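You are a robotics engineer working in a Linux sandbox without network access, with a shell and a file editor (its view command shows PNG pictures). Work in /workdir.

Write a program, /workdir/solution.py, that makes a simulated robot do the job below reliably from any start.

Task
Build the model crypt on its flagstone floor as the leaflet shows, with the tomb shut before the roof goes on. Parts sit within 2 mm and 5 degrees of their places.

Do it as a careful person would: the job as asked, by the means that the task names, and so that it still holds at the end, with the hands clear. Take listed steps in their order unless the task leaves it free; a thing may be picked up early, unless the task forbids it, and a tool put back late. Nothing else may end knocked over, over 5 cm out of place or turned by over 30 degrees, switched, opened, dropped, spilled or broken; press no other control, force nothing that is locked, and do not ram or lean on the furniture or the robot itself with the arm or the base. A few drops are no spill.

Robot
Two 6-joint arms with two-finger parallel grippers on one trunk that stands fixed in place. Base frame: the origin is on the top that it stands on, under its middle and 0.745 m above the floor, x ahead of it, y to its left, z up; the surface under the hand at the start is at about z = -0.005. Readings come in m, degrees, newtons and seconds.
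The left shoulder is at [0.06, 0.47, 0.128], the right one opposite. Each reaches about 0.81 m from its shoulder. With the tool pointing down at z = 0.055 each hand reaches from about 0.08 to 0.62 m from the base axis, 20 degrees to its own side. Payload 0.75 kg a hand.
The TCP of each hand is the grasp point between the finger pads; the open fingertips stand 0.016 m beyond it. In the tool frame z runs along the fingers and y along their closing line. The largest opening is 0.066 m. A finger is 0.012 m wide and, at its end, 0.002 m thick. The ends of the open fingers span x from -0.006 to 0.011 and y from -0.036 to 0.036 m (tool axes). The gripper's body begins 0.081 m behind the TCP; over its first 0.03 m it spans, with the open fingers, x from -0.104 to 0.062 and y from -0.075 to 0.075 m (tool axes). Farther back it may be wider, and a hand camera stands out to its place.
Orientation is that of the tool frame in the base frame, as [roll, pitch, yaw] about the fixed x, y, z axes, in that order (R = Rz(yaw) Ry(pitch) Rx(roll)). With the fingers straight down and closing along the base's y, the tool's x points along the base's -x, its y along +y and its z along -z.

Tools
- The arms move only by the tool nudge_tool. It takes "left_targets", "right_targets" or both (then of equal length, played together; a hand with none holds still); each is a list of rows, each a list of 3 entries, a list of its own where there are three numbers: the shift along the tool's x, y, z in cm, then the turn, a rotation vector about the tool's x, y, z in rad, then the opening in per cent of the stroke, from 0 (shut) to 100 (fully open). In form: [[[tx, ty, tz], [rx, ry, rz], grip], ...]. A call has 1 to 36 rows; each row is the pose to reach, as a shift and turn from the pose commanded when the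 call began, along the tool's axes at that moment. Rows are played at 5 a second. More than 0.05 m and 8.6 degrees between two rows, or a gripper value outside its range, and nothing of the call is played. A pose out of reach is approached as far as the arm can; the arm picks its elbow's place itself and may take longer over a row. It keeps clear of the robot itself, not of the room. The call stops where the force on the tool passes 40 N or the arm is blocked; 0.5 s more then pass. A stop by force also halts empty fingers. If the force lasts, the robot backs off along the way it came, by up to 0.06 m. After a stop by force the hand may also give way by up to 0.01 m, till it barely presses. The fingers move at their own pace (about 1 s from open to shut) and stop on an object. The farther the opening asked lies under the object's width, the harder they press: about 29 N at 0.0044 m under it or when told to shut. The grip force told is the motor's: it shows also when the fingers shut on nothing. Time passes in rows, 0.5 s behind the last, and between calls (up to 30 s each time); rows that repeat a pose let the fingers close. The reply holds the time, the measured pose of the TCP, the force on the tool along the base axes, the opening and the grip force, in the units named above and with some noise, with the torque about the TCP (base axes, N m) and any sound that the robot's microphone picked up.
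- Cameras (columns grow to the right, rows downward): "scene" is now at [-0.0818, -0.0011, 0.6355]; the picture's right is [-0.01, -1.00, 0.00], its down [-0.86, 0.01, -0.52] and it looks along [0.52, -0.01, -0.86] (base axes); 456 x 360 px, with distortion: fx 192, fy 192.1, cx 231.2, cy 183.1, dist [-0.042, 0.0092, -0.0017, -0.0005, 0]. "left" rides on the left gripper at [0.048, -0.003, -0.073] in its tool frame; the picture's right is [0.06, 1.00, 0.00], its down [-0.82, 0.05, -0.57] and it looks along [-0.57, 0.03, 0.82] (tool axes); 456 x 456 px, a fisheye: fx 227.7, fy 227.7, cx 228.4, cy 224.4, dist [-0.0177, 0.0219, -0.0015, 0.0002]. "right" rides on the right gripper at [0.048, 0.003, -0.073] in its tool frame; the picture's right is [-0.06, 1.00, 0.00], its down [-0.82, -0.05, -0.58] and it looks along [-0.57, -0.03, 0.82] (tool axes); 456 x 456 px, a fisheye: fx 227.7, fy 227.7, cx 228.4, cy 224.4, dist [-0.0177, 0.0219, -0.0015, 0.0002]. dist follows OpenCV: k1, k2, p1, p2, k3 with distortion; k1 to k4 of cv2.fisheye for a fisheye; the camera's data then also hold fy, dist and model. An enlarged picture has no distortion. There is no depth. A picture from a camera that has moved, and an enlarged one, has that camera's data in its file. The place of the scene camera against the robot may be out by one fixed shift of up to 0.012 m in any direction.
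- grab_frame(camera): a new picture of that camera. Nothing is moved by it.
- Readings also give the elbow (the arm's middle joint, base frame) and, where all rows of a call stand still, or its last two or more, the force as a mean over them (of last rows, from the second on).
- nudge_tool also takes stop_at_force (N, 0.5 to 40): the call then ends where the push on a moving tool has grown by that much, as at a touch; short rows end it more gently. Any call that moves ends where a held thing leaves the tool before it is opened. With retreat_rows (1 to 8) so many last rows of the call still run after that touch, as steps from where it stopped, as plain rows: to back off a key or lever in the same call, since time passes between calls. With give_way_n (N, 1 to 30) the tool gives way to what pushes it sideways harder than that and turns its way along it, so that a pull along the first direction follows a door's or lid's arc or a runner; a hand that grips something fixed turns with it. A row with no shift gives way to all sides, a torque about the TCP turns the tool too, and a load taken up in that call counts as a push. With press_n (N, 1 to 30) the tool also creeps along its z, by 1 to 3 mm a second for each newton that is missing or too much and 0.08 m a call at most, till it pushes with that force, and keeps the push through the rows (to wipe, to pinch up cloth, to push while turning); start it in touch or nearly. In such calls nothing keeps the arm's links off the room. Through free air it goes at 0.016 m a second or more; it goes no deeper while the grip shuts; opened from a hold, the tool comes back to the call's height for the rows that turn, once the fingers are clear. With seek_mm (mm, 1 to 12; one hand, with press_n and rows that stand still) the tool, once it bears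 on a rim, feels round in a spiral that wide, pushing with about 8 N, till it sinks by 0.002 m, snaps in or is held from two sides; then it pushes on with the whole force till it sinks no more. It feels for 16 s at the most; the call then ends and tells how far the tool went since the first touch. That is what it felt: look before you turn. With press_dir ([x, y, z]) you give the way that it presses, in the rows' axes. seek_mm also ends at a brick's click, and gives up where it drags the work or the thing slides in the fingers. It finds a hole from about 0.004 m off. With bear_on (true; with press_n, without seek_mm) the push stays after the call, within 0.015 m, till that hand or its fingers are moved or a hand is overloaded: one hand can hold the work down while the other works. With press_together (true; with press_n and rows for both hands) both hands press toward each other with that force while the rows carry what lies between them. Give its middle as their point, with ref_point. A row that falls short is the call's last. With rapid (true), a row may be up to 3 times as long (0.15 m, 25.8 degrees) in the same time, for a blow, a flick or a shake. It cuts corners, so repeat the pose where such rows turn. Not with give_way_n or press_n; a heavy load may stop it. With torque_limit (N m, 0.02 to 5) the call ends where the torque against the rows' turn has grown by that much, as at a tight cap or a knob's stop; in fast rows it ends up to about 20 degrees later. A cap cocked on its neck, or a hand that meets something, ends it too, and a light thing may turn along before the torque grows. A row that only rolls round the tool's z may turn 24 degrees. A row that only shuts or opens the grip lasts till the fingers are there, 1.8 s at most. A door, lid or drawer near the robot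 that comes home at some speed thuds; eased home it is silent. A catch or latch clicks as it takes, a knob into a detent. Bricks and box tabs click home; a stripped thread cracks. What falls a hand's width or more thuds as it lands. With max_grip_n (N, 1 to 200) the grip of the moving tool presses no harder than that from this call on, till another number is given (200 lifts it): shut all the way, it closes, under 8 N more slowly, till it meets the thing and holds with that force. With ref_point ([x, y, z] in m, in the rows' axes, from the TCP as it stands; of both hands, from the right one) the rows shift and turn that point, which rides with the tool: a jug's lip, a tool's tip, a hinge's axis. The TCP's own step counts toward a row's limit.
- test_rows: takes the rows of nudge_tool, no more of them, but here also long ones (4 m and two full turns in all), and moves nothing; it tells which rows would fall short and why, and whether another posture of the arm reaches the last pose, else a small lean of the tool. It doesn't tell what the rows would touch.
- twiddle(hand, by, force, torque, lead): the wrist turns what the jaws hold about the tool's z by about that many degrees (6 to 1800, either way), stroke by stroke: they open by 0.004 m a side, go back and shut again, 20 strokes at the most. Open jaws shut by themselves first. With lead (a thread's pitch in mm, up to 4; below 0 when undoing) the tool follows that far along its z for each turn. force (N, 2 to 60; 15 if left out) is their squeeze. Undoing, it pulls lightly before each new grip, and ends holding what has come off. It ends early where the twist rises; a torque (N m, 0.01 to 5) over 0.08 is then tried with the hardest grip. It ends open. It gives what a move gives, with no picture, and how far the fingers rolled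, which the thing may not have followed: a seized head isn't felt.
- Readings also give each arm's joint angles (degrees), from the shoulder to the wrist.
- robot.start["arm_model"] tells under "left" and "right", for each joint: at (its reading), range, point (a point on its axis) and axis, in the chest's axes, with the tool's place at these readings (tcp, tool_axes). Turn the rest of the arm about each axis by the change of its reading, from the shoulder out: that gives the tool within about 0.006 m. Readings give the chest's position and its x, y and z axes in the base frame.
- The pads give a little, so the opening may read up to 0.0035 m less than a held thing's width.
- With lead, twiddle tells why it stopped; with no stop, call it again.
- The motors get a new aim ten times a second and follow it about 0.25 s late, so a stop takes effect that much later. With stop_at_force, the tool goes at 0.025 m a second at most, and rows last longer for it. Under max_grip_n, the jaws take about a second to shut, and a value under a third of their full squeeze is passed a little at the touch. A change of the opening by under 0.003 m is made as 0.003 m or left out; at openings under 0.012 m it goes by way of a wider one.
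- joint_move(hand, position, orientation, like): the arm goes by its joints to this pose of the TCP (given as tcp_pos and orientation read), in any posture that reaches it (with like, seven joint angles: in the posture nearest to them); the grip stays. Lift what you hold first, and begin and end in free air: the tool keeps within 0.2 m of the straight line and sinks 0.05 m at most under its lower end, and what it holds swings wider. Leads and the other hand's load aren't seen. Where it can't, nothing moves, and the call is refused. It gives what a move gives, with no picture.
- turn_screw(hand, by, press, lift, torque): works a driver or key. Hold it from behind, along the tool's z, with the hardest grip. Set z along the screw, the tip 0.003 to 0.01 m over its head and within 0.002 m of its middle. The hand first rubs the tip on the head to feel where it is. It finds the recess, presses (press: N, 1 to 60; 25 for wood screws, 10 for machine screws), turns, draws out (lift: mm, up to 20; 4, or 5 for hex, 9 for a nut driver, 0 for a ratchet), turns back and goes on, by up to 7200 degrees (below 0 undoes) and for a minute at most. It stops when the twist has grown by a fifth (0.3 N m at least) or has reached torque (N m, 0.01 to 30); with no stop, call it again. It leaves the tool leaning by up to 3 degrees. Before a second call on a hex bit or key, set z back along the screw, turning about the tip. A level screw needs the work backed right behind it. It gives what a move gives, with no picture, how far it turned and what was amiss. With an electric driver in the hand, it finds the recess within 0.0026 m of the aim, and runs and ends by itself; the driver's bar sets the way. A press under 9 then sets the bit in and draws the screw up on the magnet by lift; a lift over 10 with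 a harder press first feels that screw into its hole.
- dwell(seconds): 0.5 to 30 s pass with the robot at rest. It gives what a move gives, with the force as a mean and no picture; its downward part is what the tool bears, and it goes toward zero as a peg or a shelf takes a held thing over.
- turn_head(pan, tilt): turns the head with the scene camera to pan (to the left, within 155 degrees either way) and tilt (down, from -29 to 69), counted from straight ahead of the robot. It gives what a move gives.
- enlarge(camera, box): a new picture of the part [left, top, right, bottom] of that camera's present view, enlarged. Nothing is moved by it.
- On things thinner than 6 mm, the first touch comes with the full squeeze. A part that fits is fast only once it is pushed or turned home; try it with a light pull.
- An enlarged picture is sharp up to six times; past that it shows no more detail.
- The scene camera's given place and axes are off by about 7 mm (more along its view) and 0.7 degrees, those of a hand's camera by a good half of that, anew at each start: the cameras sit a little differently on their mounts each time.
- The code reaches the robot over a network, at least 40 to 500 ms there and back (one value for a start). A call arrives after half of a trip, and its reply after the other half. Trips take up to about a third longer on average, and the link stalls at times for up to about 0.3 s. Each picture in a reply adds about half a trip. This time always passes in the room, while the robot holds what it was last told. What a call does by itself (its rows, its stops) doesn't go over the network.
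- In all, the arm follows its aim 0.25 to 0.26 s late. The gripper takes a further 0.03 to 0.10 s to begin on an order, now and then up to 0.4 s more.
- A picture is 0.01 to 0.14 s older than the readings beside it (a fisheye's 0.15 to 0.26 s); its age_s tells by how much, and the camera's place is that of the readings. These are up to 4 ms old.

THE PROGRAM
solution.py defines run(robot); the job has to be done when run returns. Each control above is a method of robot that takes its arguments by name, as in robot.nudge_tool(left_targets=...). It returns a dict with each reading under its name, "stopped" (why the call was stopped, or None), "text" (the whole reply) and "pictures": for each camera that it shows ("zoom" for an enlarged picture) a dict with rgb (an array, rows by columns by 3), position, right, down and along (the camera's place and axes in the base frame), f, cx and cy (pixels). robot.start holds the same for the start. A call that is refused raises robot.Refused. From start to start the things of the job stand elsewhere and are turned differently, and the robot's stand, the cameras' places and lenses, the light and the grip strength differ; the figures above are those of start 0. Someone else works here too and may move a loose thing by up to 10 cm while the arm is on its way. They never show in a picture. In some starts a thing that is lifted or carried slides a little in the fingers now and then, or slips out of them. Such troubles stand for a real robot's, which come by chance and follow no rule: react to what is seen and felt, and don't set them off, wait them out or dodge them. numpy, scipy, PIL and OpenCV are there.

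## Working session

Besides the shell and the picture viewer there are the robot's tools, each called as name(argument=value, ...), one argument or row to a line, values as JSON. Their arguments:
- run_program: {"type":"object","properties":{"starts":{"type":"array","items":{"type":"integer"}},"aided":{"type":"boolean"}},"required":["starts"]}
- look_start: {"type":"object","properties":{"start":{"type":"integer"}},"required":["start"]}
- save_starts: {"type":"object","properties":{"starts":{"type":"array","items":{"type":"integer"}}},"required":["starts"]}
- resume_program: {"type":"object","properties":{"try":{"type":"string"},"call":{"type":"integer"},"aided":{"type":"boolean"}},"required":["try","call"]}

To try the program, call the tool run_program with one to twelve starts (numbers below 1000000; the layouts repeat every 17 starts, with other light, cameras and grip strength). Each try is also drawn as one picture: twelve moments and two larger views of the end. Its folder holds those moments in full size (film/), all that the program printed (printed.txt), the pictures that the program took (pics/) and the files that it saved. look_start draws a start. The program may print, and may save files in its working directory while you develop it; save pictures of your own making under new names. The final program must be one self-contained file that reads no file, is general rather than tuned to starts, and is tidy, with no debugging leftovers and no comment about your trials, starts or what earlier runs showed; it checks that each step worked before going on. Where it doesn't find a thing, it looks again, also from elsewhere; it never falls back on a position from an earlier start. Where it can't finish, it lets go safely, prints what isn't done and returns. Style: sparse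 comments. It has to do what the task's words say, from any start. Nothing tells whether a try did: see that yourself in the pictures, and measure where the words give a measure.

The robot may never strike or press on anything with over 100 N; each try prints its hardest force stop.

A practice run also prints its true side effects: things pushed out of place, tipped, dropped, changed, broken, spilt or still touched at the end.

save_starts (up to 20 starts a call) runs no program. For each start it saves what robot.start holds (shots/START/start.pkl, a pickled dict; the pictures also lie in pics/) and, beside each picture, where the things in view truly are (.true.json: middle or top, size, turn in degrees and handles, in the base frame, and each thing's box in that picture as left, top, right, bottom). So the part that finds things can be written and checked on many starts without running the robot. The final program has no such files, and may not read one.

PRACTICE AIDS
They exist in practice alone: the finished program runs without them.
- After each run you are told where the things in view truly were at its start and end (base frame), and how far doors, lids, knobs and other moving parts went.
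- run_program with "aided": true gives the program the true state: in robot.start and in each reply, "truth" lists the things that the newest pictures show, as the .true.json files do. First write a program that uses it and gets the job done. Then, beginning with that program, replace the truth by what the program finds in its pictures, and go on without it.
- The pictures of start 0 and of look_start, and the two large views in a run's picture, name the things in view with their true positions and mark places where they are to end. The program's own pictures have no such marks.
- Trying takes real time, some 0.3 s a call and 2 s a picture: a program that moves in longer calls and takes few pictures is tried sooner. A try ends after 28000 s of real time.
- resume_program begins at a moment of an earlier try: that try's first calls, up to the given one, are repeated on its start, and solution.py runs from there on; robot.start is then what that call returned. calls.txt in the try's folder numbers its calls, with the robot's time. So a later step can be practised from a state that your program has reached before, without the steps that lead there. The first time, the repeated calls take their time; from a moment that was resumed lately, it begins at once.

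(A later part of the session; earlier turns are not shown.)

```bash
cd /workdir && cat src/f_survey.py src/z_dev.py dev/mishap.py
```

```text
# ---------------------------------------------------------------- finding things

TABLE, MAT = -0.005, 0.004


def between(x, low, high, soft=0.05):
    return np.clip(np.minimum(x - low, high - x) / (2 * soft) + 0.5, 0, 1)


def in_bounds(p):
    mast = (p[..., 0] < 0.055) & (np.abs(p[..., 1]) < 0.055)
    return ~mast & (np.hypot(p[..., 0] - 0.06, np.abs(p[..., 1]) - 0.47) > 0.1) & (p[..., 0] < 0.68)


def direction(along):
    return np.round(np.arctan2(along[..., 1], along[..., 0]) * 8 / math.pi).astype(int) % 8


class Overview:
    """A picture of the bench, with how well each pixel matches each colour."""

    def __init__(self, view, like=None, screens=()):
        """like is an overview that gives the white balance; screens are shapes and poses that hide the bench."""
        self.view, self.screens, self.levels = view, screens, {}
        if like:
            grid = view.on_level(np.mgrid[0.1:0.9:0.02, 0.1:0.7:0.02].reshape(2, -1).T * view.size, 0)
            here, there = (sample(v.soft, v.project(grid)) + 1 for v in (view, like.view))
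            self.white = like.white * np.median(here / there, 0)
        else:
            grid = np.mgrid[0.08:0.48:0.005, -0.33:0.33:0.005, 0:1].reshape(3, -1).T
            probe = sample(view.soft, view.project(grid)) + 1
            probe = probe[np.argsort(probe[:, 0] / probe[:, 2])]
            mat, wood = (np.median(part, 0) for part in np.array_split(probe, 4)[::3])
            self.white = np.sqrt(mat * wood)
        light = np.log(view.soft / self.white + 0.1)
        warm, green = light[..., 0] - light[..., 2], light[..., 1] - (light[..., 0] + light[..., 2]) / 2
        plain, lit, dim = between(green, -0.12, 0.2), between(light[..., 1], -0.3, 9, 0.1), between(light[..., 1], -9, 0.3, 0.1)
        self.known = np.zeros(warm.shape, np.uint8)
        self.paper = between(warm, -0.15, 0.22) * plain * between(light[..., 1], 0.3, 9)
        self.colours = np.stack([
            between(warm, -0.15, 0.22) * plain * lit, between(warm, 0.19, 0.9) * plain * lit,
            between(light[..., 1], -9, -0.35, 0.1) * between(warm, -0.36, 0.8), between(warm, 0.8, 9),
            between(warm, -9, -0.65), between(warm, 0.45, 9), between(warm, -0.7, -0.2) * plain,
            np.full_like(warm, 0.8), between(warm, -0.2, 0.85) * plain * dim, between(warm, 0.22, 1.1) * plain * dim], -1)

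    def level(self, scale):
        """Edge strength in eight directions and the colour maps, at 1 / scale of the size."""
        if scale not in self.levels:
            def small(image):
                return cv2.resize(image, None, fx=1 / scale, fy=1 / scale, interpolation=cv2.INTER_AREA)

            image = small(self.view.soft)
            gx, gy = (cv2.Scharr(image, -1, i, 1 - i, scale=1 / 32) for i in (1, 0))
            xx, yy, xy = (gx * gx).sum(2), (gy * gy).sum(2), (gx * gy).sum(2)
            power, angle = np.hypot(xx - yy, 2 * xy), np.arctan2(2 * xy, xx - yy) / 2
            maps = [power / (power + 150) * np.sin(angle - k * math.pi / 8) ** 10 for k in range(8)]
            maps = [m * (small((self.known >> k & 1).astype(np.float32)) < 0.2) for k, m in enumerate(maps)]
            maps = [0.35 * m + 0.65 * cv2.dilate(m, np.ones((3, 3))) for m in maps]
            self.levels[scale] = np.array(maps + [small(self.colours[..., k]) for k in range(len(COLOURS))])
        return self.levels[scale]

    def hues(self, shape, T, cover=()):
        """How well the picture has the colours of the shape at T."""
        eye = self.view.T[:3, 3]
        spots = shape.spots_seen(apply(inv(T), eye))
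        spots = spots[~covered(eye, apply(T, spots[:, :3]), cover)]
        u, v = np.clip(self.view.project(apply(T, spots[:, :3])).round(), 0, self.view.size - 1).astype(int).T
        colour = shaded(spots[:, 6], spots[:, 3:6] @ T[:3, :3].T)
        weight = (1.5 + spots[:, 3:6] @ T[2, :3]) / np.sqrt(np.bincount(colour, minlength=1))[colour]
        return weight @ self.colours[v, u, colour] / (weight.sum() + 1e-9)

    def explain(self, thing, cover):
        """Notes the thing's edges, so that they don't count for another."""
        eye = self.view.T[:3, 3]
        marks = thing.shape.seen(apply(inv(thing.T), eye), MM)
        marks = marks[~covered(eye, apply(thing.T, marks[:, :3]), cover)]
        a, b = (self.view.project(apply(thing.T, marks[:, :3] + k * MM * marks[:, 3:6])) for k in (0, 1))
        keep = self.view.holds(a, 3)
        (u, v), way = a[keep].round().astype(int).T, direction(b - a)[keep]
        for du, dv in itertools.product(range(-2, 3), repeat=2):
            self.known[v + dv, u + du] |= sum(1 << (way + k) % 8 for k in (-1, 0, 1)).astype(np.uint8)
        self.levels = {}

    def merit(self, thing, fit, cover):
        """The share of the thing's edges that shows and that nothing else explains, times its match in colour."""
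        e = fit.edges
        weight = e.weight * np.where(e.marks[:, 15] == FINE, 0.2, 1)
        shown = weight * ~covered(self.view.T[:3, 3], apply(thing.T, e.marks[:, :3]), cover)
        u, v = e.uv.round().astype(int).T
        fresh = 1 - (self.known[v, u] >> (direction(e.normal) + 4) % 8 & 1)
        share = fit.share * shown.sum() / weight.sum()
        return shown @ (fit.hits * fresh) / (shown.sum() + 10) * self.hues(thing.shape, thing.T, cover) * min(1, 0.4 + share)

    def guesses(self, shape, turns, free, count):
        """The poses, with one of the given orientations, at which the shape matches the free pixels best."""
        view, eye, pad = self.view, self.view.T[:3, 3], 40
        scale = 2 ** (round(2 * math.log2(max(shape.radius * view.f / eye[2] / 21, 1.4))) / 2)
        maps = self.level(scale)
        free = cv2.resize(free, maps.shape[:0:-1], interpolation=cv2.INTER_AREA)
        main = maps[8 + shaded(np.bincount(shape.spots[:, 6].astype(int)).argmax(), UP)].max(0) * free
        near = cv2.erode(free, np.ones((3, 3))) * cv2.dilate(main, np.ones((3, 3)))
        busy = np.array([cv2.blur(m * near, (25, 25)) for m in maps[:8]])
        busy = np.min([busy[k] + busy[k - 1] + busy[k - 2] + busy[k - 3] for k in range(8)], 0)
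        worth = (cv2.blur(main, (11, 11)) > 0.2) * (cv2.blur(main, (25, 25)) > 0.2) * busy
        pixels = np.argwhere((worth > 0.08) & (np.indices(worth.shape).sum(0) % 2 == 0))
        cells = pixels // 20 @ (1000, 1)
        maps = np.pad(maps * free + 0.4 * (1 - free), ((0, 0), (pad, pad), (pad, pad)))
        strides = np.array(maps.strides) // maps.itemsize
        sketches, found = {}, []
        groups = sorted((pixels[cells == cell] for cell in np.unique(cells)), key=lambda vu: -worth[tuple(vu.T)].max())
        for vu in groups[:25000 // len(turns)]:
            centres = view.on_level((vu[:, ::-1] + 0.5) * scale - 0.5, MAT + 0.012)
            centre = centres.mean(0)
            key = tuple(np.round(4 * unit(eye - centre)))
            if key not in sketches:
                sketches[key] = np.array([shape.sketch(eye - centre, R) for R in turns])
            sketch = sketches[key]
            J = (view.project(centre + MM * np.eye(3)) - view.project(centre)) / (MM * scale)
            along, colour = sketch[..., 3:6] @ J, sketch[..., 6].astype(int)
            index = np.where(colour < 0, direction(along), 8 + colour) * strides[0]
            index += np.clip(np.round(sketch[..., :3] @ J), -pad, pad).astype(int) @ strides[:0:-1]
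            weights = np.stack([norm(along), colour >= 0], 1).astype(np.float32)
            values = maps.take(index[..., None] + (vu + pad) @ strides[1:])
            score = (weights / weights.sum(2, keepdims=True) @ values).prod(1)
            found += [(score[k].max(), centres[score[k].argmax()], turns[k]) for k in np.argsort(-score.max(1))[:12]]
        best = []
        for score, p, R in sorted(found, key=lambda f: -f[0]):
            close = [Q for q, Q in best if math.dist(p, q) < 0.4 * shape.radius]
            if score > 0.2 and len(best) < count and len(close) < 3 and all(np.sum(Q * R) < 2.75 for Q in close):
                best.append((p, R))
        return [pose(p - R @ shape.middle, R) for p, R in best]

    def outline(self, mask, shape, T, value=0):
        for corners in shape.corners:
            cv2.fillConvexPoly(mask, cv2.convexHull(self.view.project(apply(T, corners)).round().astype(int)), value)


def orientations(kind, leaning):
    """The ways in which a thing rests on a level top, or all ways."""
    rests = list(kind.rests)
    if leaning:
        rests += [rx(tilt * DEG) @ rz(roll * DEG) for tilt in range(15, 180, 15)
                 for roll in range(0, 360 // kind.fold, 30)]
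    return [rz(yaw * DEG) @ R for R in rests
            for yaw in np.arange(0, 360 / (kind.fold if abs(R[2, 2]) > 0.99 else 1), 15 if leaning else 7.5 if kind.hollows else 10)]


class Bench:
    """What lies where. The frame is the scene camera's, set level and to height by the crypt's floor."""

    def __init__(self):
        self.things, self.mat, self.mat_half = [], np.eye(4), np.ones(2)
        self.lost_at, self.mistakes, self.failures = np.zeros(3), [], []

    @property
    def floor(self):
        return self.things[0]

    @property
    def built(self):
        return [t for t in self.things if t.goal or t is self.floor]

    def crypt(self, without=None):
        """The floor and what is built on it, as one shape."""
        shape = Shape()
        for thing in self.built:
            if thing is not without:
                shape.add(thing.shape, inv(self.floor.T) @ thing.T)
        return shape.done()

    def cover(self, *subjects):
        return [(t.shape, t.T, -1.5 * MM if t.kind.hollows else 0) for t in self.things if t not in subjects]

    def forget(self, thing):
        self.things.remove(thing)
        self.lost_at = thing.middle

    def of(self, kind):
        return [t for t in self.things if t.kind is kind]

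    def ground(self, pts):
        on_mat = np.all(np.abs(apply(inv(self.mat), pts)[:, :2]) < self.mat_half, 1)
        z = np.where(on_mat, MAT, TABLE)
        for t in self.things:
            if t.kind.hollows:
                p, corners = apply(inv(t.T), pts)[:, :2], t.shape.corners[0]
                top = np.full(len(p), corners[:, 2].max())
                for hollow in np.array(t.kind.hollows) * MM:
                    top[np.all(np.abs(p - hollow[:2]) < hollow[2:4], 1)] = hollow[4]
                z = np.where(np.all(np.abs(p) < corners.max(0)[:2] - MM, 1), t.T[2, 3] + top, z)
        return z

    def grounded(self, shape, T, eye):
        """T slid along the line of sight until the shape rests on what is below it."""
        ray = eye - apply(T, shape.middle)
        ray /= ray[2]
        pts = apply(T, shape.vertices)
        lifts = TABLE - pts[:, 2].min() + np.arange(0, 30) * MM
        pts = (pts + lifts[:, None, None] * ray).reshape(-1, 3)
        clear = (pts[:, 2] - self.ground(pts)).reshape(len(lifts), -1).min(1) > -0.5 * MM
        return shifted(T, ray * lifts[np.argmax(clear)])

    def try_on(self, over, kind, T):
        """The thing as it fits the picture near T, and its twin."""
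        eye, found = over.view.T[:3, 3], []
        tilt = 4 if kind.holds else 0.2
        size = max(2.5, kind.shape.radius / MM / 20)
        for twin in kind.twins(T):
            fit = Fit(kind.shape, self.grounded(kind.shape, T @ twin, eye), spread((size, size, 1), (tilt, tilt, 4)),
                      [(over.view, self.cover())])
            T = self.grounded(kind.shape, fit.T, eye)
            thing = Thing(kind, T)
            mistaken = sum(t.kind is kind and norm(t.middle - thing.middle) < 0.012 for t in self.mistakes)
            if fit.score < 0.2 + 0.15 * mistaken or not in_bounds(thing.middle):
                break
            found.append((thing, fit))
        return found

    def find_mat(self, over):
        mask = cv2.morphologyEx((over.colours[..., COLOURS.index("mat")] > 0.5).astype(np.uint8),
                                cv2.MORPH_CLOSE, np.ones((5, 5)))
        mask = cv2.morphologyEx(mask, cv2.MORPH_OPEN, np.ones((15, 15)))
        _, labels, stats, _ = cv2.connectedComponentsWithStats(mask)
        areas = stats[1:, cv2.CC_STAT_AREA]
        uv = np.argwhere(np.isin(labels, 1 + np.flatnonzero(areas > 0.15 * areas.max())))[::3, ::-1]
        centre, size, angle = cv2.minAreaRect(over.view.on_level(uv, MAT)[:, :2].astype(np.float32))
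        quarters = round(angle / 90)
        self.mat = pose((*centre, MAT), rz((angle - 90 * quarters) * DEG))
        self.mat_half = np.roll(size, quarters) / 2

    def find_leaflet(self, over):
        """It stands behind the mat."""
        x, y = np.mgrid[0.03:0.045:0.003, -0.6:0.6:0.002]
        uv = over.view.project(apply(self.mat, np.stack([x + self.mat_half[0], y, 0 * x + TABLE - MAT], -1)))
        paper = (sample(over.paper, uv) * over.view.holds(uv)).max(0)
        middle = y[0, np.convolve(paper, np.hanning(212) ** 0.1, "same").argmax()]
        self.things.append(Thing(LEAFLET, self.mat @ pose((self.mat_half[0] + 0.025, middle, TABLE - MAT))))

    def free_pixels(self, over):
        uv = np.indices(over.view.size[::-1] // 4)[::-1].transpose(1, 2, 0) * 4 + 1.5
        free = cv2.resize(in_bounds(over.view.on_level(uv, MAT)).astype(np.float32), tuple(over.view.size))
        for t in self.things:
            if not t.kind.hollows or t.kind is ROOF and not t.goal:
                over.outline(free, t.shape, t.T)
        for shape, T in over.screens:
            over.outline(free, shape, T)
        return free

    def missing(self, kind):
        return kind.count - len(self.of(kind))

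    def search(self, over, kinds, least, leaning=False):
        """Adds the things of these kinds that are missing and match the picture well enough."""
        def guesses(kind):
            if kind is WALL_RACK:
                return [pose(w.T[:3, 3], rz(yaw_of(w.T))) @ pose((0, y * MM, 0))
                        for w in self.of(WALL) for _, y in RACK_SLOTS]
            return over.guesses(kind.shape, orientations(kind, leaning), free, 6 + 5 * self.missing(kind))

        free = self.free_pixels(over)
        found = [pair for kind in filter(self.missing, kinds) for T in guesses(kind) for pair in self.try_on(over, kind, T)]
        new = None
        while found:
            for thing, fit in found:
                if new is None or norm(thing.middle - new.middle) < 1.6 * (thing.shape.radius + new.shape.radius):
                    thing.score = over.merit(thing, fit, self.cover())
            new, _ = found.pop(int(np.argmax([thing.score for thing, _ in found])))
            if new.score < least:
                break
            if self.missing(new.kind):
                over.explain(new, self.cover())
                self.things.append(new)

    def name_walls(self, view):
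        """Tells new walls apart by where their faces differ from stone."""
        names = [goal.name for goal in GOALS if goal.name in OPENINGS]
        walls, costs = [], []
        z, x = np.mgrid[13:44, -26:27]
        for wall in self.of(WALL):
            if wall.name in names:
                names.remove(wall.name)
                continue
            y = np.full(x.shape, 5 * np.sign(apply(inv(wall.T), view.T[:3, 3])[1]))
            face = np.log(sample(view.soft, view.project(apply(wall.T, np.stack([x, y, z], -1) * MM))) + 5)
            odd = norm(face - np.median(face[np.abs(x) > 20], 0)) > 0.55
            walls.append(wall)
            costs.append({name: np.mean(odd != ((np.abs(x) < hole[0]) & (z > hole[1]) if hole else False))
                          for name, hole in OPENINGS.items()})
        for i, j in zip(*linear_sum_assignment(np.reshape([c[n] for c in costs for n in names], (len(walls), len(names))))):
            walls[i].name, walls[i].shape = names[j], WALL_SHAPES[names[j]]

    def look_for_missing(self, over):
        self.account(over)
        self.search(over, [WALL, ROOF, PILLAR_RACK], 0.42)
        self.search(over, [WALL_RACK], 0.45)
        for wall in self.of(WALL):
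            if wall.name == WALL.name:
                wall.T = self.grounded(wall.shape, wall.T, over.view.T[:3, 3])
        for least, leaning in ((0.5, False), (0.42, False), (0.44, True), (0.38, False)):
            self.search(over, PARTS, least, leaning)
        self.name_walls(over.view)

    def find_floor(self, over, shape):
        view, fits, free = over.view, [], np.ones(over.known.shape, np.float32)
        for T in over.guesses(FLOOR.shape, orientations(FLOOR, False), free if self.things else self.free_pixels(over), 4):
            L = np.c_[spread(5, (0.6, 0.6, 3)), np.r_[0.012 * unit(view.T[:3, 3] - T[:3, 3]), 0, 0, 0]]
            fits += [Fit(shape, T @ pose(R=rz(turn * DEG)), L, [(view, ())]) for turn in (-3, 3, 177, 183)]
        if not fits or max(f.score for f in fits) < 0.3:
            raise Trouble("the floor is not in sight")
        return Fit(shape, max(fits, key=lambda f: f.score).T, spread(20, 2), [(view, ())], False)

    def move_floor(self, T):
        change = T @ inv(self.floor.T)
        for thing in self.built:
            thing.T = change @ thing.T

    def set_up(self, over):
        """Finds the floor, mat and leaflet, and returns the correction of the camera's pose."""
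        view, T = over.view, self.find_floor(over, FLOOR.shape).T
        level = pose(view.on_level(view.project(T[:3, 3]), MAT + 0.016), rz(yaw_of(T)))
        view.T = level @ inv(T) @ view.T
        self.things.append(Thing(FLOOR, level))
        self.find_mat(over)
        self.find_leaflet(over)
        return level @ inv(T)

    def recheck(self, over):
        """Finds the floor afresh, and forgets the loose things that are gone from where they were."""
        view = over.view
        fit = Fit(self.crypt(), self.floor.T, spread((3, 3, 1), (0.3, 0.3, 2)), [(view, self.cover(*self.built))])
        note('recheck floor', fit.score, delta(self.floor.T, fit.T) / U)  #dev
        if fit.score < 0.55:
            with contextlib.suppress(Trouble):
                fit = max(fit, self.find_floor(over, self.crypt()), key=lambda f: f.score)
        self.move_floor(pose(view.on_level(view.project(fit.T[:3, 3]), MAT + 0.016), rz(yaw_of(fit.T))))
        for thing in [t for t in self.things if t not in self.built and t.kind is not LEAFLET and t.middle[2] < 0.13]:
            fit = Fit(thing.shape, thing.T, spread(2, 2), [(view, self.cover(thing))])
            if thing in self.mistakes or fit.share > 0.35 and over.merit(Thing(thing.kind, fit.T), fit, self.cover(thing)) < 0.3:
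                note('gone', thing.name, fit.score, fit.share)  #dev
                self.forget(thing)

    def account(self, over):
        """Notes the edges of all known things."""
        for thing in self.things:
            if thing.kind is not LEAFLET:
                fit = Fit(thing.shape, thing.T, spread(1.5, 1), [(over.view, self.cover(thing))])
                over.explain(Thing(thing.kind, fit.T), self.cover(thing))


import pickle, time, os  #dev
np.set_printoptions(linewidth=220, suppress=True, precision=1)  #dev
U = np.r_[[MM] * 3, [DEG] * 3]  #dev
DEV = {'n': 0, 'b': None, 'cp': 0}  #dev
def clock():  #dev
    return max(a.reply['clock'] for a in DEV['b'].arms) if DEV['b'] else 0  #dev
def note(*a):  #dev
    print('%.0f' % clock(), *['%.2f' % x if isinstance(x, (float, np.floating)) else '[' + ' '.join('%.1f' % v for v in x) + ']' if isinstance(x, np.ndarray) else x for x in a], flush=True)  #dev
def keep(tag, view, b, arm, thing=None, T=None):  #dev
    DEV['n'] += 1  #dev
    pickle.dump(dict(tag=tag, view=dict(view.__dict__, soft=None), things=[(t.name, t.T, t is thing, bool(t.goal)) for t in b.bench.things], T=T, mat=(b.bench.mat, b.bench.mat_half), tool=arm and arm.T, width=arm and arm.width), open('k%03d.pkl' % DEV['n'], 'wb'))  #dev
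    return 'k%d' % DEV['n']  #dev
def moves(a, before, aims):  #dev
    import sys; names = [sys._getframe(k).f_code.co_name for k in (2, 3, 4)]  #dev
    pickle.dump(dict(side=a.side, q0=before[0], aim0=before[1], aims=np.array(aims), q=a.q, learnt=a.learnt.copy(), band=a.band(a.q), clock=a.reply['clock'], by=names, force=a.reply[a.side + '_ft_force'], torque=a.reply[a.side + '_torque'], held=a.held and a.held.name), open('moves.pkl', 'ab'))  #dev
def checkpoint(b):  #dev
    arms = [{k: v for k, v in a.__dict__.items() if k not in ('robot', 'reply')} for a in b.arms]  #dev
    things = [(t.kind.name, t.name, t.T, None, GOALS.index(t.goal) if t.goal else None) for t in b.bench.things]  #dev
    pickle.dump((arms, things, dict(b.bench.__dict__, things=[], mistakes=[]), b.head.fix), open('cp%07.1f.pkl' % clock(), 'wb'))  #dev
def resumed(b, robot, path=None):  #dev
    DEV['b'] = b  #dev
    if path or robot.start['clock'] > 1:  #dev
        arms, things, bench, b.head.fix = pickle.load(open(path or '/workdir/dev/resume.pkl', 'rb'))  #dev
        for a, d in zip(b.arms, arms): a.__dict__.update(d)  #dev
        b.bench.__dict__.update(bench)  #dev
        for kind, name, T, L, goal in things:  #dev
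            t = Thing({k.name: k for k in PARTS + (FLOOR, LEAFLET, PILLAR_RACK, WALL_RACK)}[kind], T)  #dev
            t.name, t.shape, t.goal = name, WALL_SHAPES.get(name, t.shape), None if goal is None else GOALS[goal]  #dev
            b.bench.things.append(t)  #dev
    return b  #dev
def mishap(b, leg): pass  #dev
_run = run  #dev
def run(robot):  #dev
    import traceback  #dev
    if robot.start['clock'] > 1: robot.start = dict(robot.dwell(seconds=1), pictures={s: robot.grab_frame(camera=s)['pictures'][s] for s in SHOULDER})  #dev
    try: _run(robot)  #dev
    except Exception: print(traceback.format_exc())  #dev
    print(' ' * 2000)  #dev
MIS={'rng':np.random.default_rng(),'seen':[],'n':0}
ODDS={'wall':.25,'pillar':.1,'tomb':.4,'well':.4,'lid':.5,'roof':.5,'battlement':.3,'brazier':.3}
def mishap(b,leg):
    rng,arm,t=MIS['rng'],leg.arm,leg.thing
    if not leg.goal or leg.goal in MIS['seen']: return
    MIS['seen'].append(leg.goal)
    if rng.random()>ODDS[t.kind.name]: return
    path=route(arm,shifted(leg.end@inv(arm.hold),EZ*(leg.goal.entry+.012)),Terrain(b.bench,[t]))
    k=int(rng.uniform(.15,.95)*len(path))
    arm.travel(path[:max(k-3,1)],rest=0)
    note('MISHAP',t.name,apply(arm.tool(path[k])@arm.hold,t.shape.middle)/MM)
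    arm.travel(path[max(k-3,1):k+1],opening=arm.width+5*MM,rest=3)
    raise Trouble('mishap')
```

```bash
cd /workdir && cat src/g_arm.py src/h_plan.py
```

```text
# ---------------------------------------------------------------- arms

STROKE = 0.066
SHORT = "out of reach"


class Trouble(Exception):
    """A step did not work out."""


def pixels(lens, T, pts):
    """Where the points show in the whole picture of the camera that stands at T."""
    p = apply(inv(T), pts)
    radius = np.maximum(norm(p[:, :2]), 1e-9)
    angle = np.arctan2(radius, p[:, 2])
    r = angle if lens["model"] == "fisheye" else np.tan(np.minimum(angle, 1.1))
    r = r * (1 + lens["dist"][0] * r ** 2 + lens["dist"][1] * r ** 4)
    return p[:, :2] * (lens["f"] * r / radius)[:, None] + (lens["cx"], lens["cy"])


def enlarge(robot, camera, lens, middle, share):
    size = np.array(lens["rgb"].shape[1::-1])
    low = np.clip(middle - size * share / 2, 0, size * (1 - share))
    box = [int(round(n)) for n in np.r_[low, low + size * share]]
    return robot.enlarge(camera=camera, box=box)["pictures"]["zoom"]


class Head:
    """The scene camera; fix corrects its given pose."""

    def __init__(self, robot):
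        robot.turn_head(pan=0, tilt=58)
        robot.dwell(seconds=0.5)
        self.robot, self.fix = robot, np.eye(4)
        self.lens = robot.grab_frame(camera="scene")["pictures"]["scene"]
        self.given = View(self.lens).T

    @property
    def camera(self):
        return self.fix @ self.given

    def look(self, pts):
        """A picture of the points, from as many enlargements as that takes."""
        uv = pixels(self.lens, self.camera, pts)
        stride = np.array(self.lens["rgb"].shape[1::-1]) / 6.6
        corner = uv.min(0) - -np.ptp(uv, axis=0) % stride / 2
        middles = corner + (np.unique((uv - corner) // stride, axis=0) + 0.5) * stride
        view = View(stitch([enlarge(self.robot, "scene", self.lens, middle, 1 / 5.8) for middle in middles]))
        view.T = self.fix @ view.T
        return view


class Arm:
    """One arm, with its calibration (base shift, joint offsets, camera mount) and its joints' friction."""

    PRIOR = np.r_[[10 * MM] * 3, np.array([0.15, 0.15, 0.6, 1.2, 1.2, 1.2, 2.5, 2, 2.2]) * DEG,
                  [3.5 * MM] * 3, [0.3 * DEG] * 3, np.array([0.6, 0.6, 0.3, 0.3]) * DEG]

    def __init__(self, robot, side):
        self.robot, self.side = robot, side
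        self.lens = robot.start["pictures"][side]
        self.learnt, self.bias = np.zeros((2, 6)), np.zeros(6)
        self.aim, self.opening, self.halt = None, STROKE, ""
        self.held, self.hold = None, None
        self.unlearn()
        self.read(robot.start)
        self.mount = inv(fk(side, self.q)) @ View(self.lens).T

    def read(self, reply):
        R = Rotation.from_euler("xyz", reply[self.side + "_orientation"], degrees=True).as_matrix()
        sign = -1 if self.side == "left" else 1
        q = np.delete(reply[self.side + "_joint angles"], 2) * DEG * (sign, 1, 1, sign, 1, sign)
        weight = np.array([1e4] * 3 + [600] * 3)
        J = jacobian(self.side, q) * weight[:, None]
        miss = delta(fk(self.side, q), pose(reply[self.side + "_tcp_pos"], R)) * weight
        self.q = q + np.linalg.solve(J.T @ J + np.eye(6) * 600 ** 2, J.T @ miss)
        self.width, self.reply = reply[self.side + "_gripper_width"], reply

    # calibration

    def unlearn(self):
        self.fix, self.doubt, self.sightings, self.tips = np.zeros(len(self.PRIOR)), np.diag(self.PRIOR), [], np.eye(4)

    @property
    def calibrated(self):
        return len(self.sightings) >= 5

    def levers(self, q):
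        """Measures of the weight that the shoulder, elbow, forearm and wrist bear."""
        elbow, wrist, T = chain(self.side, q)
        out = rz(q[0])[:, 0]
        near, far = (elbow - SHOULDER[self.side]) @ out, (wrist + 0.07 * T[:3, 2] - SHOULDER[self.side]) @ out
        return np.r_[far + 0.8 * near, far - near, np.cross(T[:3, 2], EZ) @ jacobian(self.side, q)[3:, 3:5]]

    def offsets(self, q):
        return self.fix[6:12] + np.r_[0, self.fix[18:] * self.levers(q), 0]

    @property
    def base(self):
        return moved(np.eye(4), self.fix[:6])

    @property
    def eye(self):
        return moved(self.mount, self.fix[12:18])

    @property
    def camera(self):
        return self.flange(self.q) @ self.eye

    @property
    def T(self):
        return self.tool(self.q)

    def flange(self, q):
        return self.base @ fk(self.side, q + self.offsets(q))

    def tool(self, q):
        return self.flange(q) @ self.tips

    def joints(self, T):
        """The readings at which the fingers truly stand at T; for many poses, without the share of the load."""
        q = ik(self.side, inv(self.base) @ T @ inv(self.tips))
        return q - (self.fix[6:12] if q.ndim > 1 else self.offsets(q - self.fix[6:12]))

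    def influence(self, q, point):
        """How each calibration value moves a point that rides with the camera."""
        T = self.flange(q)
        J = carried(jacobian(self.side, q + self.offsets(q)), point - T[:3, 3])
        mount = carried(np.kron(np.eye(2), T[:3, :3]), point - apply(T, self.eye[:3, 3]))
        return np.c_[carried(np.eye(6), point), J, mount, J[:, 1:5] * self.levers(q)]

    def uncertainty(self, point):
        return np.c_[1.5 * self.influence(self.q, point) @ self.doubt, spread(0.5, 0.2)]

    def learn(self, view, seen, known, L):
        """Calibrates on a thing that stands at known and was seen at seen, with the spread L."""
        self.sightings.append((view.q, inv(view.T) @ seen, known, inv(compact(np.c_[L, spread(0.25, 0.08)]))))
        for step in range(4):
            H, b = np.diag(self.PRIOR ** -2), -self.fix / self.PRIOR ** 2
            for q, relative, known, W in self.sightings:
                guess = self.flange(q) @ self.eye @ relative
                J, miss = W @ self.influence(q, guess[:3, 3]), W @ delta(guess, known)
                trust = 1 / (1 + miss @ miss / 25) if step else 1
                H, b = H + trust * J.T @ J, b + trust * J.T @ miss
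            self.fix = self.fix + np.linalg.solve(H, b)
        self.doubt = root(inv(H))

    def look(self, pts):
        uv = pixels(self.lens, self.camera, pts)
        share = np.clip(np.ptp(uv, axis=0).max() / len(self.lens["rgb"]), 1 / 6, 0.62)
        view = View(enlarge(self.robot, self.side, self.lens, (uv.min(0) + uv.max(0)) / 2, share))
        miss = delta(fk(self.side, self.q), view.T @ inv(self.mount))
        self.q = view.q = self.q + np.linalg.lstsq(jacobian(self.side, self.q), miss, rcond=0.01)[0]
        view.T = self.camera
        return view

    def find_tips(self):
        view = self.look(apply(self.T, [(0.01, -0.045, 0.02), (-0.01, 0.045, -0.01)]))
        fit = Fit(finger_shape(self.width), self.T, spread(2.5, 0.2), [(view, ())])
        note('tips', fit.score, (inv(self.T) @ fit.T)[:3, 3] / MM, self.fix[:18] / np.r_[U, [DEG] * 6, U])  #dev
        if fit.score > 0.5:
            self.tips = self.tips @ pose((inv(self.T) @ fit.T)[:3, 3])

    # motion

    def band(self, q):
        """How far each joint stands from its aim while it turns up (first row) or down (second row)."""
        shoulder, elbow = self.levers(q)[:2]
        return self.learnt + DEG * np.array([[-0.25, 0.1 + 0.6 * shoulder, 0.45 * elbow, -0.2, -0.04, -0.3],
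                                             [0.25, 0.3 + 2.5 * shoulder, 0.2 + 2.7 * elbow, 0.2, 0.22, 0.3]])

    def send(self, aims, opening):
        for i in range(0, len(aims), 36):
            start, self.aim = self.commanded(), None
            steps = [inv(fk(self.side, start)) @ fk(self.side, a) for a in aims[i:i + 36]]
            before = (self.q, start)  #dev
            self.nudge([(S[:3, 3], rotvec(S[:3, :3])) for S in steps], opening)
            moves(self, before, aims[i:i + 36])  #dev
            if self.halt:
                raise Trouble("the arm stopped: " + self.halt)
            self.aim = aims[i + len(steps) - 1]

    def nudge(self, steps, opening):
        grip = float(np.clip(100 * opening / STROKE, 0, 100))
        rows = [[(shift * 100).tolist(), turn.tolist(), grip] for shift, turn in steps]
        self.read(self.robot.nudge_tool(**{self.side + "_targets": rows}))
        self.opening = opening
        self.halt = self.reply["stopped"] or SHORT * (SHORT in self.reply["text"])

    def back_off(self):
        """Rises a little after a halt, when the commanded pose is known only roughly."""
        up = fk(self.side, self.q)[2, :3]
        self.nudge([(up * k * 0.01, 0 * up) for k in (1, 2, 3, 4)], self.opening)

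    def commanded(self):
        """The joints' aim, from which rows count. If it isn't known, one is set at which the arm stays put."""
        if self.aim is None:
            aim = self.q - self.band(self.q).mean(0)
            T = fk(self.side, aim)
            angles = Rotation.from_matrix(T[:3, :3]).as_euler("xyz", degrees=True)
            self.read(self.robot.joint_move(hand=self.side, position=T[:3, 3].tolist(), orientation=angles.tolist(),
                                            like=list(self.reply[self.side + "_joint angles"])))
            self.aim = aim
        return self.aim

    def follow(self, path, pace=0.03, opening=None, wait=0, rest=1):
        """Moves through the joint readings in path, by about pace per row, allowing for friction and sag."""
        start = self.q
        knots = np.array([start] + list(path))
        steps = [jacobian(self.side, (a + b) / 2) @ (b - a) for a, b in zip(knots, knots[1:])]
        cost = np.r_[0, np.cumsum([max(norm(d[:3]) / pace, norm(d[3:]) / (6.5 * DEG), 1e-6) for d in steps])]
        cost += np.r_[0, np.cumsum(np.abs(np.diff(knots, axis=0)).max(1))] / (60 * DEG)
        at = np.linspace(0, cost[-1], math.ceil(cost[-1]) + 1)
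        if len(at) > 3:
            at = np.r_[0, at[1] * 0.35, at[1:-1], at[-1] - at[1] * 0.3, at[-1]]
        qs = np.array([np.interp(at, cost, column) for column in knots.T]).T
        way, aims = np.zeros(6), []
        for a, b in zip(qs, qs[1:]):
            way = np.clip(way + (b - a) / (0.05 * DEG), -1, 1)
            low, high = self.band(b)
            aims.append(b - (low + high) / 2 + way * (high - low) / 2)
        aims = [self.commanded()] * wait + aims + aims[-1:] * rest
        self.send(self.in_short_steps(aims), self.opening if opening is None else opening)
        return way * (np.abs(qs[-1] - qs[max(len(qs) - 4, 0)]) > 0.25 * DEG)

    def in_short_steps(self, aims):
        done, todo = [self.commanded()], aims[::-1]
        while todo:
            d = delta(fk(self.side, done[-1]), fk(self.side, todo[-1]))
            if norm(d[:3]) > 0.046 or norm(d[3:]) > 8 * DEG:
                todo.append((done[-1] + todo[-1]) / 2)
            else:
                done.append(todo.pop())
        return done[1:]

    def travel(self, path, **how):
        """A move through free air, from which the friction of the joints is learnt."""
        way = self.follow(path, **how)
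        miss = np.clip(self.q - self.aim - self.band(self.q), -0.4 * DEG, 0.4 * DEG)
        self.learnt += 0.12 * miss * [way > 0.9, way < -0.9]

    def line(self, A, B):
        steps = np.linspace(0, 1, 2 + int(norm(A[:3, 3] - B[:3, 3]) / 0.01))[1:]
        path = np.array([self.joints(blend(A, B, t)) for t in steps])
        low = self.joints(min(A, B, key=lambda T: T[2, 3]))
        return list(np.clip(low + wrap(path - low), *LIMITS))

    def rise(self, height, pace=0.01):
        self.travel(self.line(self.T, shifted(self.T, height * EZ)), pace=pace)

    def grip(self, opening, rows=4):
        self.send([self.commanded()] * rows, opening)


# ---------------------------------------------------------------- planning

MARGINS = np.array([0, 2, 4, 7, 12, 20])
TIERS = [(8 * MM, 2, 4, 0.0), (5 * MM, 1, 3, 0.7), (2.5 * MM, 0, 1, 3.0)]  # finger gap, margins of tips and hand, cost
TIP = np.array([5.5, 0, 16]) * MM


def hand_points():
    """Points on the gripper: place, the side that they move to as it opens, whether they face outward."""
    rows = []
    for z, side, outer in itertools.product((16, 13, 10, 6, 1, -5, -12, -20, -29, -39, -49, -60, -71), SIDES, (0, 1)):
        low, high, y = (np.interp(z, (-49, -20, 16), values) for values in
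                        ((-23, -12.5, 0.5), (23, 17.5, 10.5), (31, 18, 2) if outer else (6.5, 3.6, 0)))
        rows += [(x, side * y, z, side, outer) for x in np.linspace(low, high, 3)]
    for box in HAND_BOXES:
        grid = np.array(list(itertools.product(*[np.linspace(a, b, 2 + (b - a) // 19) for a, b in box])))
        rows += [(*p, 0, 0) for p in grid[np.any((grid == grid[0]) | (grid == grid[-1]), 1)]]
    return np.array(rows) * (MM, MM, MM, 1, 1)


HAND_POINTS = hand_points()


def hand_at(poses, widths, gap):
    """The gripper's points at each pose, with the fingers' backs a gap farther out than the width asks."""
    apart = HAND_POINTS[:, 3] * (np.reshape(widths, (-1, 1)) / 2 + gap * HAND_POINTS[:, 4])
    return (HAND_POINTS[:, :3] + apart[..., None] * EY) @ poses[:, :3, :3].transpose(0, 2, 1) + poses[:, None, :3, 3]


def grasps_of(kind):
    """The tool's poses in the thing's frame, their widths and their costs."""
    found = []
    for (rank, (axis, point, width)), angle in itertools.product(enumerate(kind.holds), range(0, 360, 10)):
        R = np.c_[np.roll(axis, 1), axis, np.cross(np.roll(axis, 1), axis)] @ ry(angle * DEG)
        for depth, cost in ((3, 0), (-1, 0.7), (-5, 2)):
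            G = pose(np.multiply(point, MM), R) @ pose(EZ * depth * MM - TIP)
            hand = HAND_POINTS[:, :3] + EY * HAND_POINTS[:, 3:4] * (width / 2 + 1.5) * MM
            pinched = apply(G, [TIP - 3.5 * MM * EZ])[0]
            if kind.shape.distance(apply(G, hand)).min() > 0 and np.all((kind.shape.low < pinched) & (pinched < kind.shape.high)):
                found.append((G, width * MM, cost + 0.4 * min(rank, 2)))
    return [np.array(column) for column in zip(*found)]


GRASPS = {kind: grasps_of(kind) for kind in PARTS}


class Terrain:
    """The height of everything on the bench in mm, widened by each of the margins."""

    LOW, SIZE = np.array([-0.25, -0.8, TABLE]), np.array([1050, 1600])

    def __init__(self, bench, without=()):
        solids = [apply(t.T, corners) for t in bench.things if t not in without for corners in t.shape.corners]
        solids += [corners + EZ * TABLE for corners in TRUNK.corners]
        solids.append(apply(bench.mat, oblong(*2 * bench.mat_half, 0)))
        top = np.zeros(self.SIZE, np.uint8)
        for pts in sorted(solids, key=lambda p: p[:, 2].max()):
            cells = np.round((pts - self.LOW) / MM).astype(np.int32)
            cv2.fillConvexPoly(top, cv2.convexHull(cells[:, [1, 0]]), int(np.clip(cells[:, 2].max(), 0, 255)))
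        discs = [cv2.getStructuringElement(cv2.MORPH_ELLIPSE, (2 * m + 1, 2 * m + 1)) for m in MARGINS]
        self.maps, self.failures = np.array([cv2.dilate(top, disc) for disc in discs]), bench.failures

    def height(self, pts, margin):
        cells = np.clip(((pts[..., :2] - self.LOW[:2]) / MM + 0.5).astype(int), 0, self.SIZE - 1)
        top = self.maps[margin, cells[..., 0], cells[..., 1]]
        return TABLE + top * MM + 0.05 * (top == 255)

    def slack(self, poses, widths, tier):
        """How far the hand could sink from each pose before it comes too near to something."""
        gap, fine, coarse, _ = tier
        bulky = HAND_POINTS[:, 2] < -10 * MM
        pts = hand_at(poses, widths, gap)
        room = pts[..., 2] - self.height(pts, np.where(bulky, coarse, fine))
        return (room - MM * np.where(bulky, MARGINS[coarse], MARGINS[fine] / 2)).min(1)

    def tiers(self, poses, widths):
        """For each pose the first tier at which the hand is clear, or one past the last."""
        tier = np.zeros(len(poses), int)
        for k, limits in enumerate(TIERS):
            which = np.flatnonzero(tier == k)
            tier[which] += self.slack(poses[which], widths[which], limits) < 0
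        return tier

    def spots(self, radius):
        """Level, empty places between the arms, the roomiest first."""
        top = self.maps[0, ::4, ::4]
        step = cv2.morphologyEx(top, cv2.MORPH_GRADIENT, np.ones((3, 3)))
        level, room = (4 * MM * cv2.distanceTransform(mask.astype(np.uint8), cv2.DIST_L2, 5)
                       for mask in (step == 0, top < (MAT - TABLE) / MM + 2))
        xy = np.indices(top.shape).transpose(1, 2, 0) * 4 * MM + self.LOW[:2]
        worth = np.minimum(room, 0.09) + 0.04 - 0.1 * np.abs(xy[..., 1])
        worth *= (level > radius + 0.006) & (room > radius + 0.012) & np.all(np.abs(xy - (0.28, 0)) < (0.21, 0.33), -1)
        found = []
        while worth.max() > 0 and len(found) < 7:
            cell = np.unravel_index(worth.argmax(), worth.shape)
            found.append(np.r_[xy[cell], TABLE + top[cell] * MM])
            worth *= norm(xy - xy[cell]) > 0.08
        return found


def base_room(arm, poses, widths):
    """How far the hand stays from the box round its arm's base, which the robot doesn't let it enter."""
    room = np.ones(len(poses))
    near = norm(poses[:, :2, 3] - SHOULDER[arm.side][:2]) < 0.24
    if near.any():
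        aims = np.array([fk(arm.side, q - arm.band(q).mean(0)) for q in arm.joints(poses[near])])
        pts = hand_at(aims, np.broadcast_to(widths, near.shape)[near], TIERS[0][0]) - SHOULDER[arm.side] * EY
        room[near] = norm(np.maximum(np.abs(pts) - (0.162, 0.093, 0.082), 0)).min(1)
    return room


def strain(arm, poses, widths):
    """The cost of an arm's posture at tool poses from which it must be able to rise."""
    low, high = arm.joints(poses), arm.joints(shifted(poses, 0.07 * EZ))
    room = np.minimum(np.minimum(low, high) - LIMITS[0], LIMITS[1] - np.maximum(low, high)) / DEG
    wrist = poses[:, :3, 3] - HAND * poses[:, :3, 2] - SHOULDER[arm.side]
    fine = (room.min(1) > 0) & (room[:, 2] > 6) & (np.abs(low - high).max(1) < 0.9) & (wrist[:, 2] > 0)
    cost = np.sum(np.maximum(1 - room / (5, 5, 27, 15, 8, 15), 0) ** 2 * (1, 1, 4, 1, 1, 1), 1)
    cost += 2 * np.maximum(1 - norm(wrist[:, :2]) / 0.2, 0) + 0.06 * (low[:, 5] ** 2 + low[:, 3] ** 2)
    cost[fine] += np.interp(base_room(arm, poses[fine], widths[fine]), (0.5 * MM, 3 * MM, 9 * MM), (5, 2, 0), left=np.inf)
    return np.where(fine, cost, np.inf)


class Placement:
    """A thing at the pose T, and the cost of each grasp of it there by each arm."""

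    def __init__(self, kind, T, arms, terrain, extra=0.0):
        G, widths, _ = GRASPS[kind]
        self.poses, self.extra = T @ kind.turns, extra
        tools = self.poses[:, None] @ G
        steep = (tools[..., 2, 2] < -0.3) & (np.abs(tools[..., 2, 1]) < (0.2 if kind.fold == ROUND else 0.6))
        tools, widths = tools[steep], np.broadcast_to(widths, steep.shape)[steep]
        cost = np.array([strain(arm, tools, widths) for arm in arms]) + 2.5 * (1 + tools[:, 2, 2]) ** 2 + 2 * np.abs(tools[:, 2, 1])
        for failed, weight in terrain.failures:
            cost += weight * np.maximum(1 - norm(norm((tools - failed) * (1, 1, 1, 15))), 0)
        near = np.isfinite(cost).any(0)
        cost[:, near] += np.array([tier[3] for tier in TIERS] + [np.inf])[terrain.tiers(tools[near], widths[near])]
        table = np.full((len(arms),) + steep.shape, np.inf)
        table[:, steep] = cost
        self.cost, self.turn = table.min(1), table.argmin(1)


class Leg:
    """The best way to carry a thing between two placements in one grasp."""

    def __init__(self, thing, arms, start, end):
        G, widths, costs = GRASPS[thing.kind]
        total = start.cost + costs + end.cost + end.extra
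        a, k = np.unravel_index(total.argmin(), total.shape)
        self.thing, self.arm, self.G, self.width, self.cost = thing, arms[a], G[k], widths[k], total[a, k]
        self.start, self.end, self.goal = start.poses[start.turn[a, k]], end.poses[end.turn[a, k]], None


def stopovers(kind, arms, terrain):
    found = []
    for spot, (rank, R) in itertools.product(terrain.spots(kind.shape.radius), enumerate(kind.rests)):
        for yaw in np.arange(0, 360 / (kind.fold if abs(R[2, 2]) > 0.99 else 1), 30):
            T = pose(R=rz(yaw * DEG) @ R)
            foot = np.r_[apply(T, kind.shape.middle)[:2], apply(T, kind.shape.vertices)[:, 2].min()]
            found.append(Placement(kind, shifted(T, spot - foot), arms, terrain, 2.5 + 1.5 * min(rank, 1)))
    return found


def first_leg(thing, arms, terrain, start, end):
    """The first leg of the cheapest way from start to end, by way of the table where that is better."""
    ends = [end]
    if Leg(thing, arms, start, end).cost > 3:
        ends += stopovers(thing.kind, arms, terrain)
        costs, extras = np.array([p.cost for p in ends]), np.array([p.extra for p in ends])
        onward = np.where(extras, np.inf, 0)
        for _ in range(3):
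            best = (costs + onward[:, None, None]).min(0) + GRASPS[thing.kind][2]
            onward = np.minimum(onward, extras + (costs + best).min((1, 2)))
        for placement, value in zip(ends, onward):
            placement.extra = value
    legs = [Leg(thing, arms, start, placement) for placement in ends]
    leg = min(legs, key=lambda x: x.cost)
    return leg, leg is legs[0]


def next_leg(bench, arms, goals):
    """Matches the loose parts to the goals of one step and picks the move to make first."""
    parts = [t for t in bench.things if not t.goal and t.name in [g.name for g in goals]]
    table, options = np.full((len(parts), len(goals)), 100.0), {}
    for i, thing in enumerate(parts):
        terrain = Terrain(bench, [thing])
        start = Placement(thing.kind, thing.T, arms, terrain)
        for j, goal in enumerate(goals):
            if goal.name == thing.name:
                end = Placement(thing.kind, bench.floor.T @ goal.T, arms, terrain)
                far = norm(thing.T[:3, 3] - end.poses[0, :3, 3])
                table[i, j] = min(Leg(thing, arms, start, end).cost, 4.5) + far - 20 * (far < 0.03)
                options[i, j] = (terrain, start, end)

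    def urgency(pair):
        in_the_way = np.all(np.abs(apply(inv(bench.floor.T), parts[pair[0]].middle)) < (0.11, 0.07, 1))
        return 50 * in_the_way + 3 * np.minimum(options[pair][2].cost, 5).mean() - 0.3 * table[pair]

    for i, j in sorted(filter(options.get, zip(*linear_sum_assignment(table))), key=urgency, reverse=True):
        leg, direct = first_leg(parts[i], arms, *options[i, j])
        if np.isfinite(leg.cost):
            leg.goal = goals[j] if direct else None
            return leg
    raise Trouble("no way is found to the " + " or the ".join(sorted({goal.name for goal in goals})))


def route(arm, T, terrain):
    """Joint readings that lead up, across and down to the tool pose T, drawing the arm in where it has to."""
    load = apply(arm.hold, thinned(arm.held.shape.marks(6 * MM)[:, :3], 400)) if arm.held else TIP[None]
    start, tried = arm.T, []
    lowest = min(start[2, 3], T[2, 3]) + 0.025 if arm.held else 0.115
    for level, tuck in sorted(itertools.product(lowest + np.arange(0, 0.22, 0.015), (0, 10, 20, 35)),
                              key=lambda way: way[0] + way[1] / 150):
        a, b = (shifted(X, EZ * max(level - X[2, 3], 0)) for X in (start, T))
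        up, down = arm.line(start, a), arm.line(T, b)[::-1] + arm.line(T, T)
        t = np.linspace(0, 1, 4 + int(np.abs((up[-1] - down[0]) * (3, 3, 2, 1, 1, 0.6)).max() / (5 * DEG)))[:, None]
        across = up[-1] + t * (down[0] - up[-1]) + (1 - (2 * t - 1) ** 4) * (0, -1, 1, 0, 0, 0) * tuck * DEG
        across = np.clip(across, *LIMITS)
        poses = np.array([arm.tool(q) for q in across])
        pts = load @ poses[:, :3, :3].transpose(0, 2, 1) + poses[:, None, :3, 3]
        risk = 0
        for margin, weight in ((5, 1), (3, 10)):
            room = np.minimum(terrain.slack(poses, arm.width if arm.held else STROKE, (0, margin, margin, 0)),
                              (pts[..., 2] - terrain.height(pts, margin)).min(1) - MARGINS[margin] * MM)
            risk += weight * np.clip(-room, 0, 0.02).sum()
        tried.append((risk + 0.001 * len(tried), up + list(across[1:-1]) + down))
        if not risk:
            return tried[-1][1]
    note('route is tight', 1e3 * min(x[0] for x in tried), int(np.argmin([x[0] for x in tried])))  #dev
    return min(tried, key=lambda x: x[0])[1]
```

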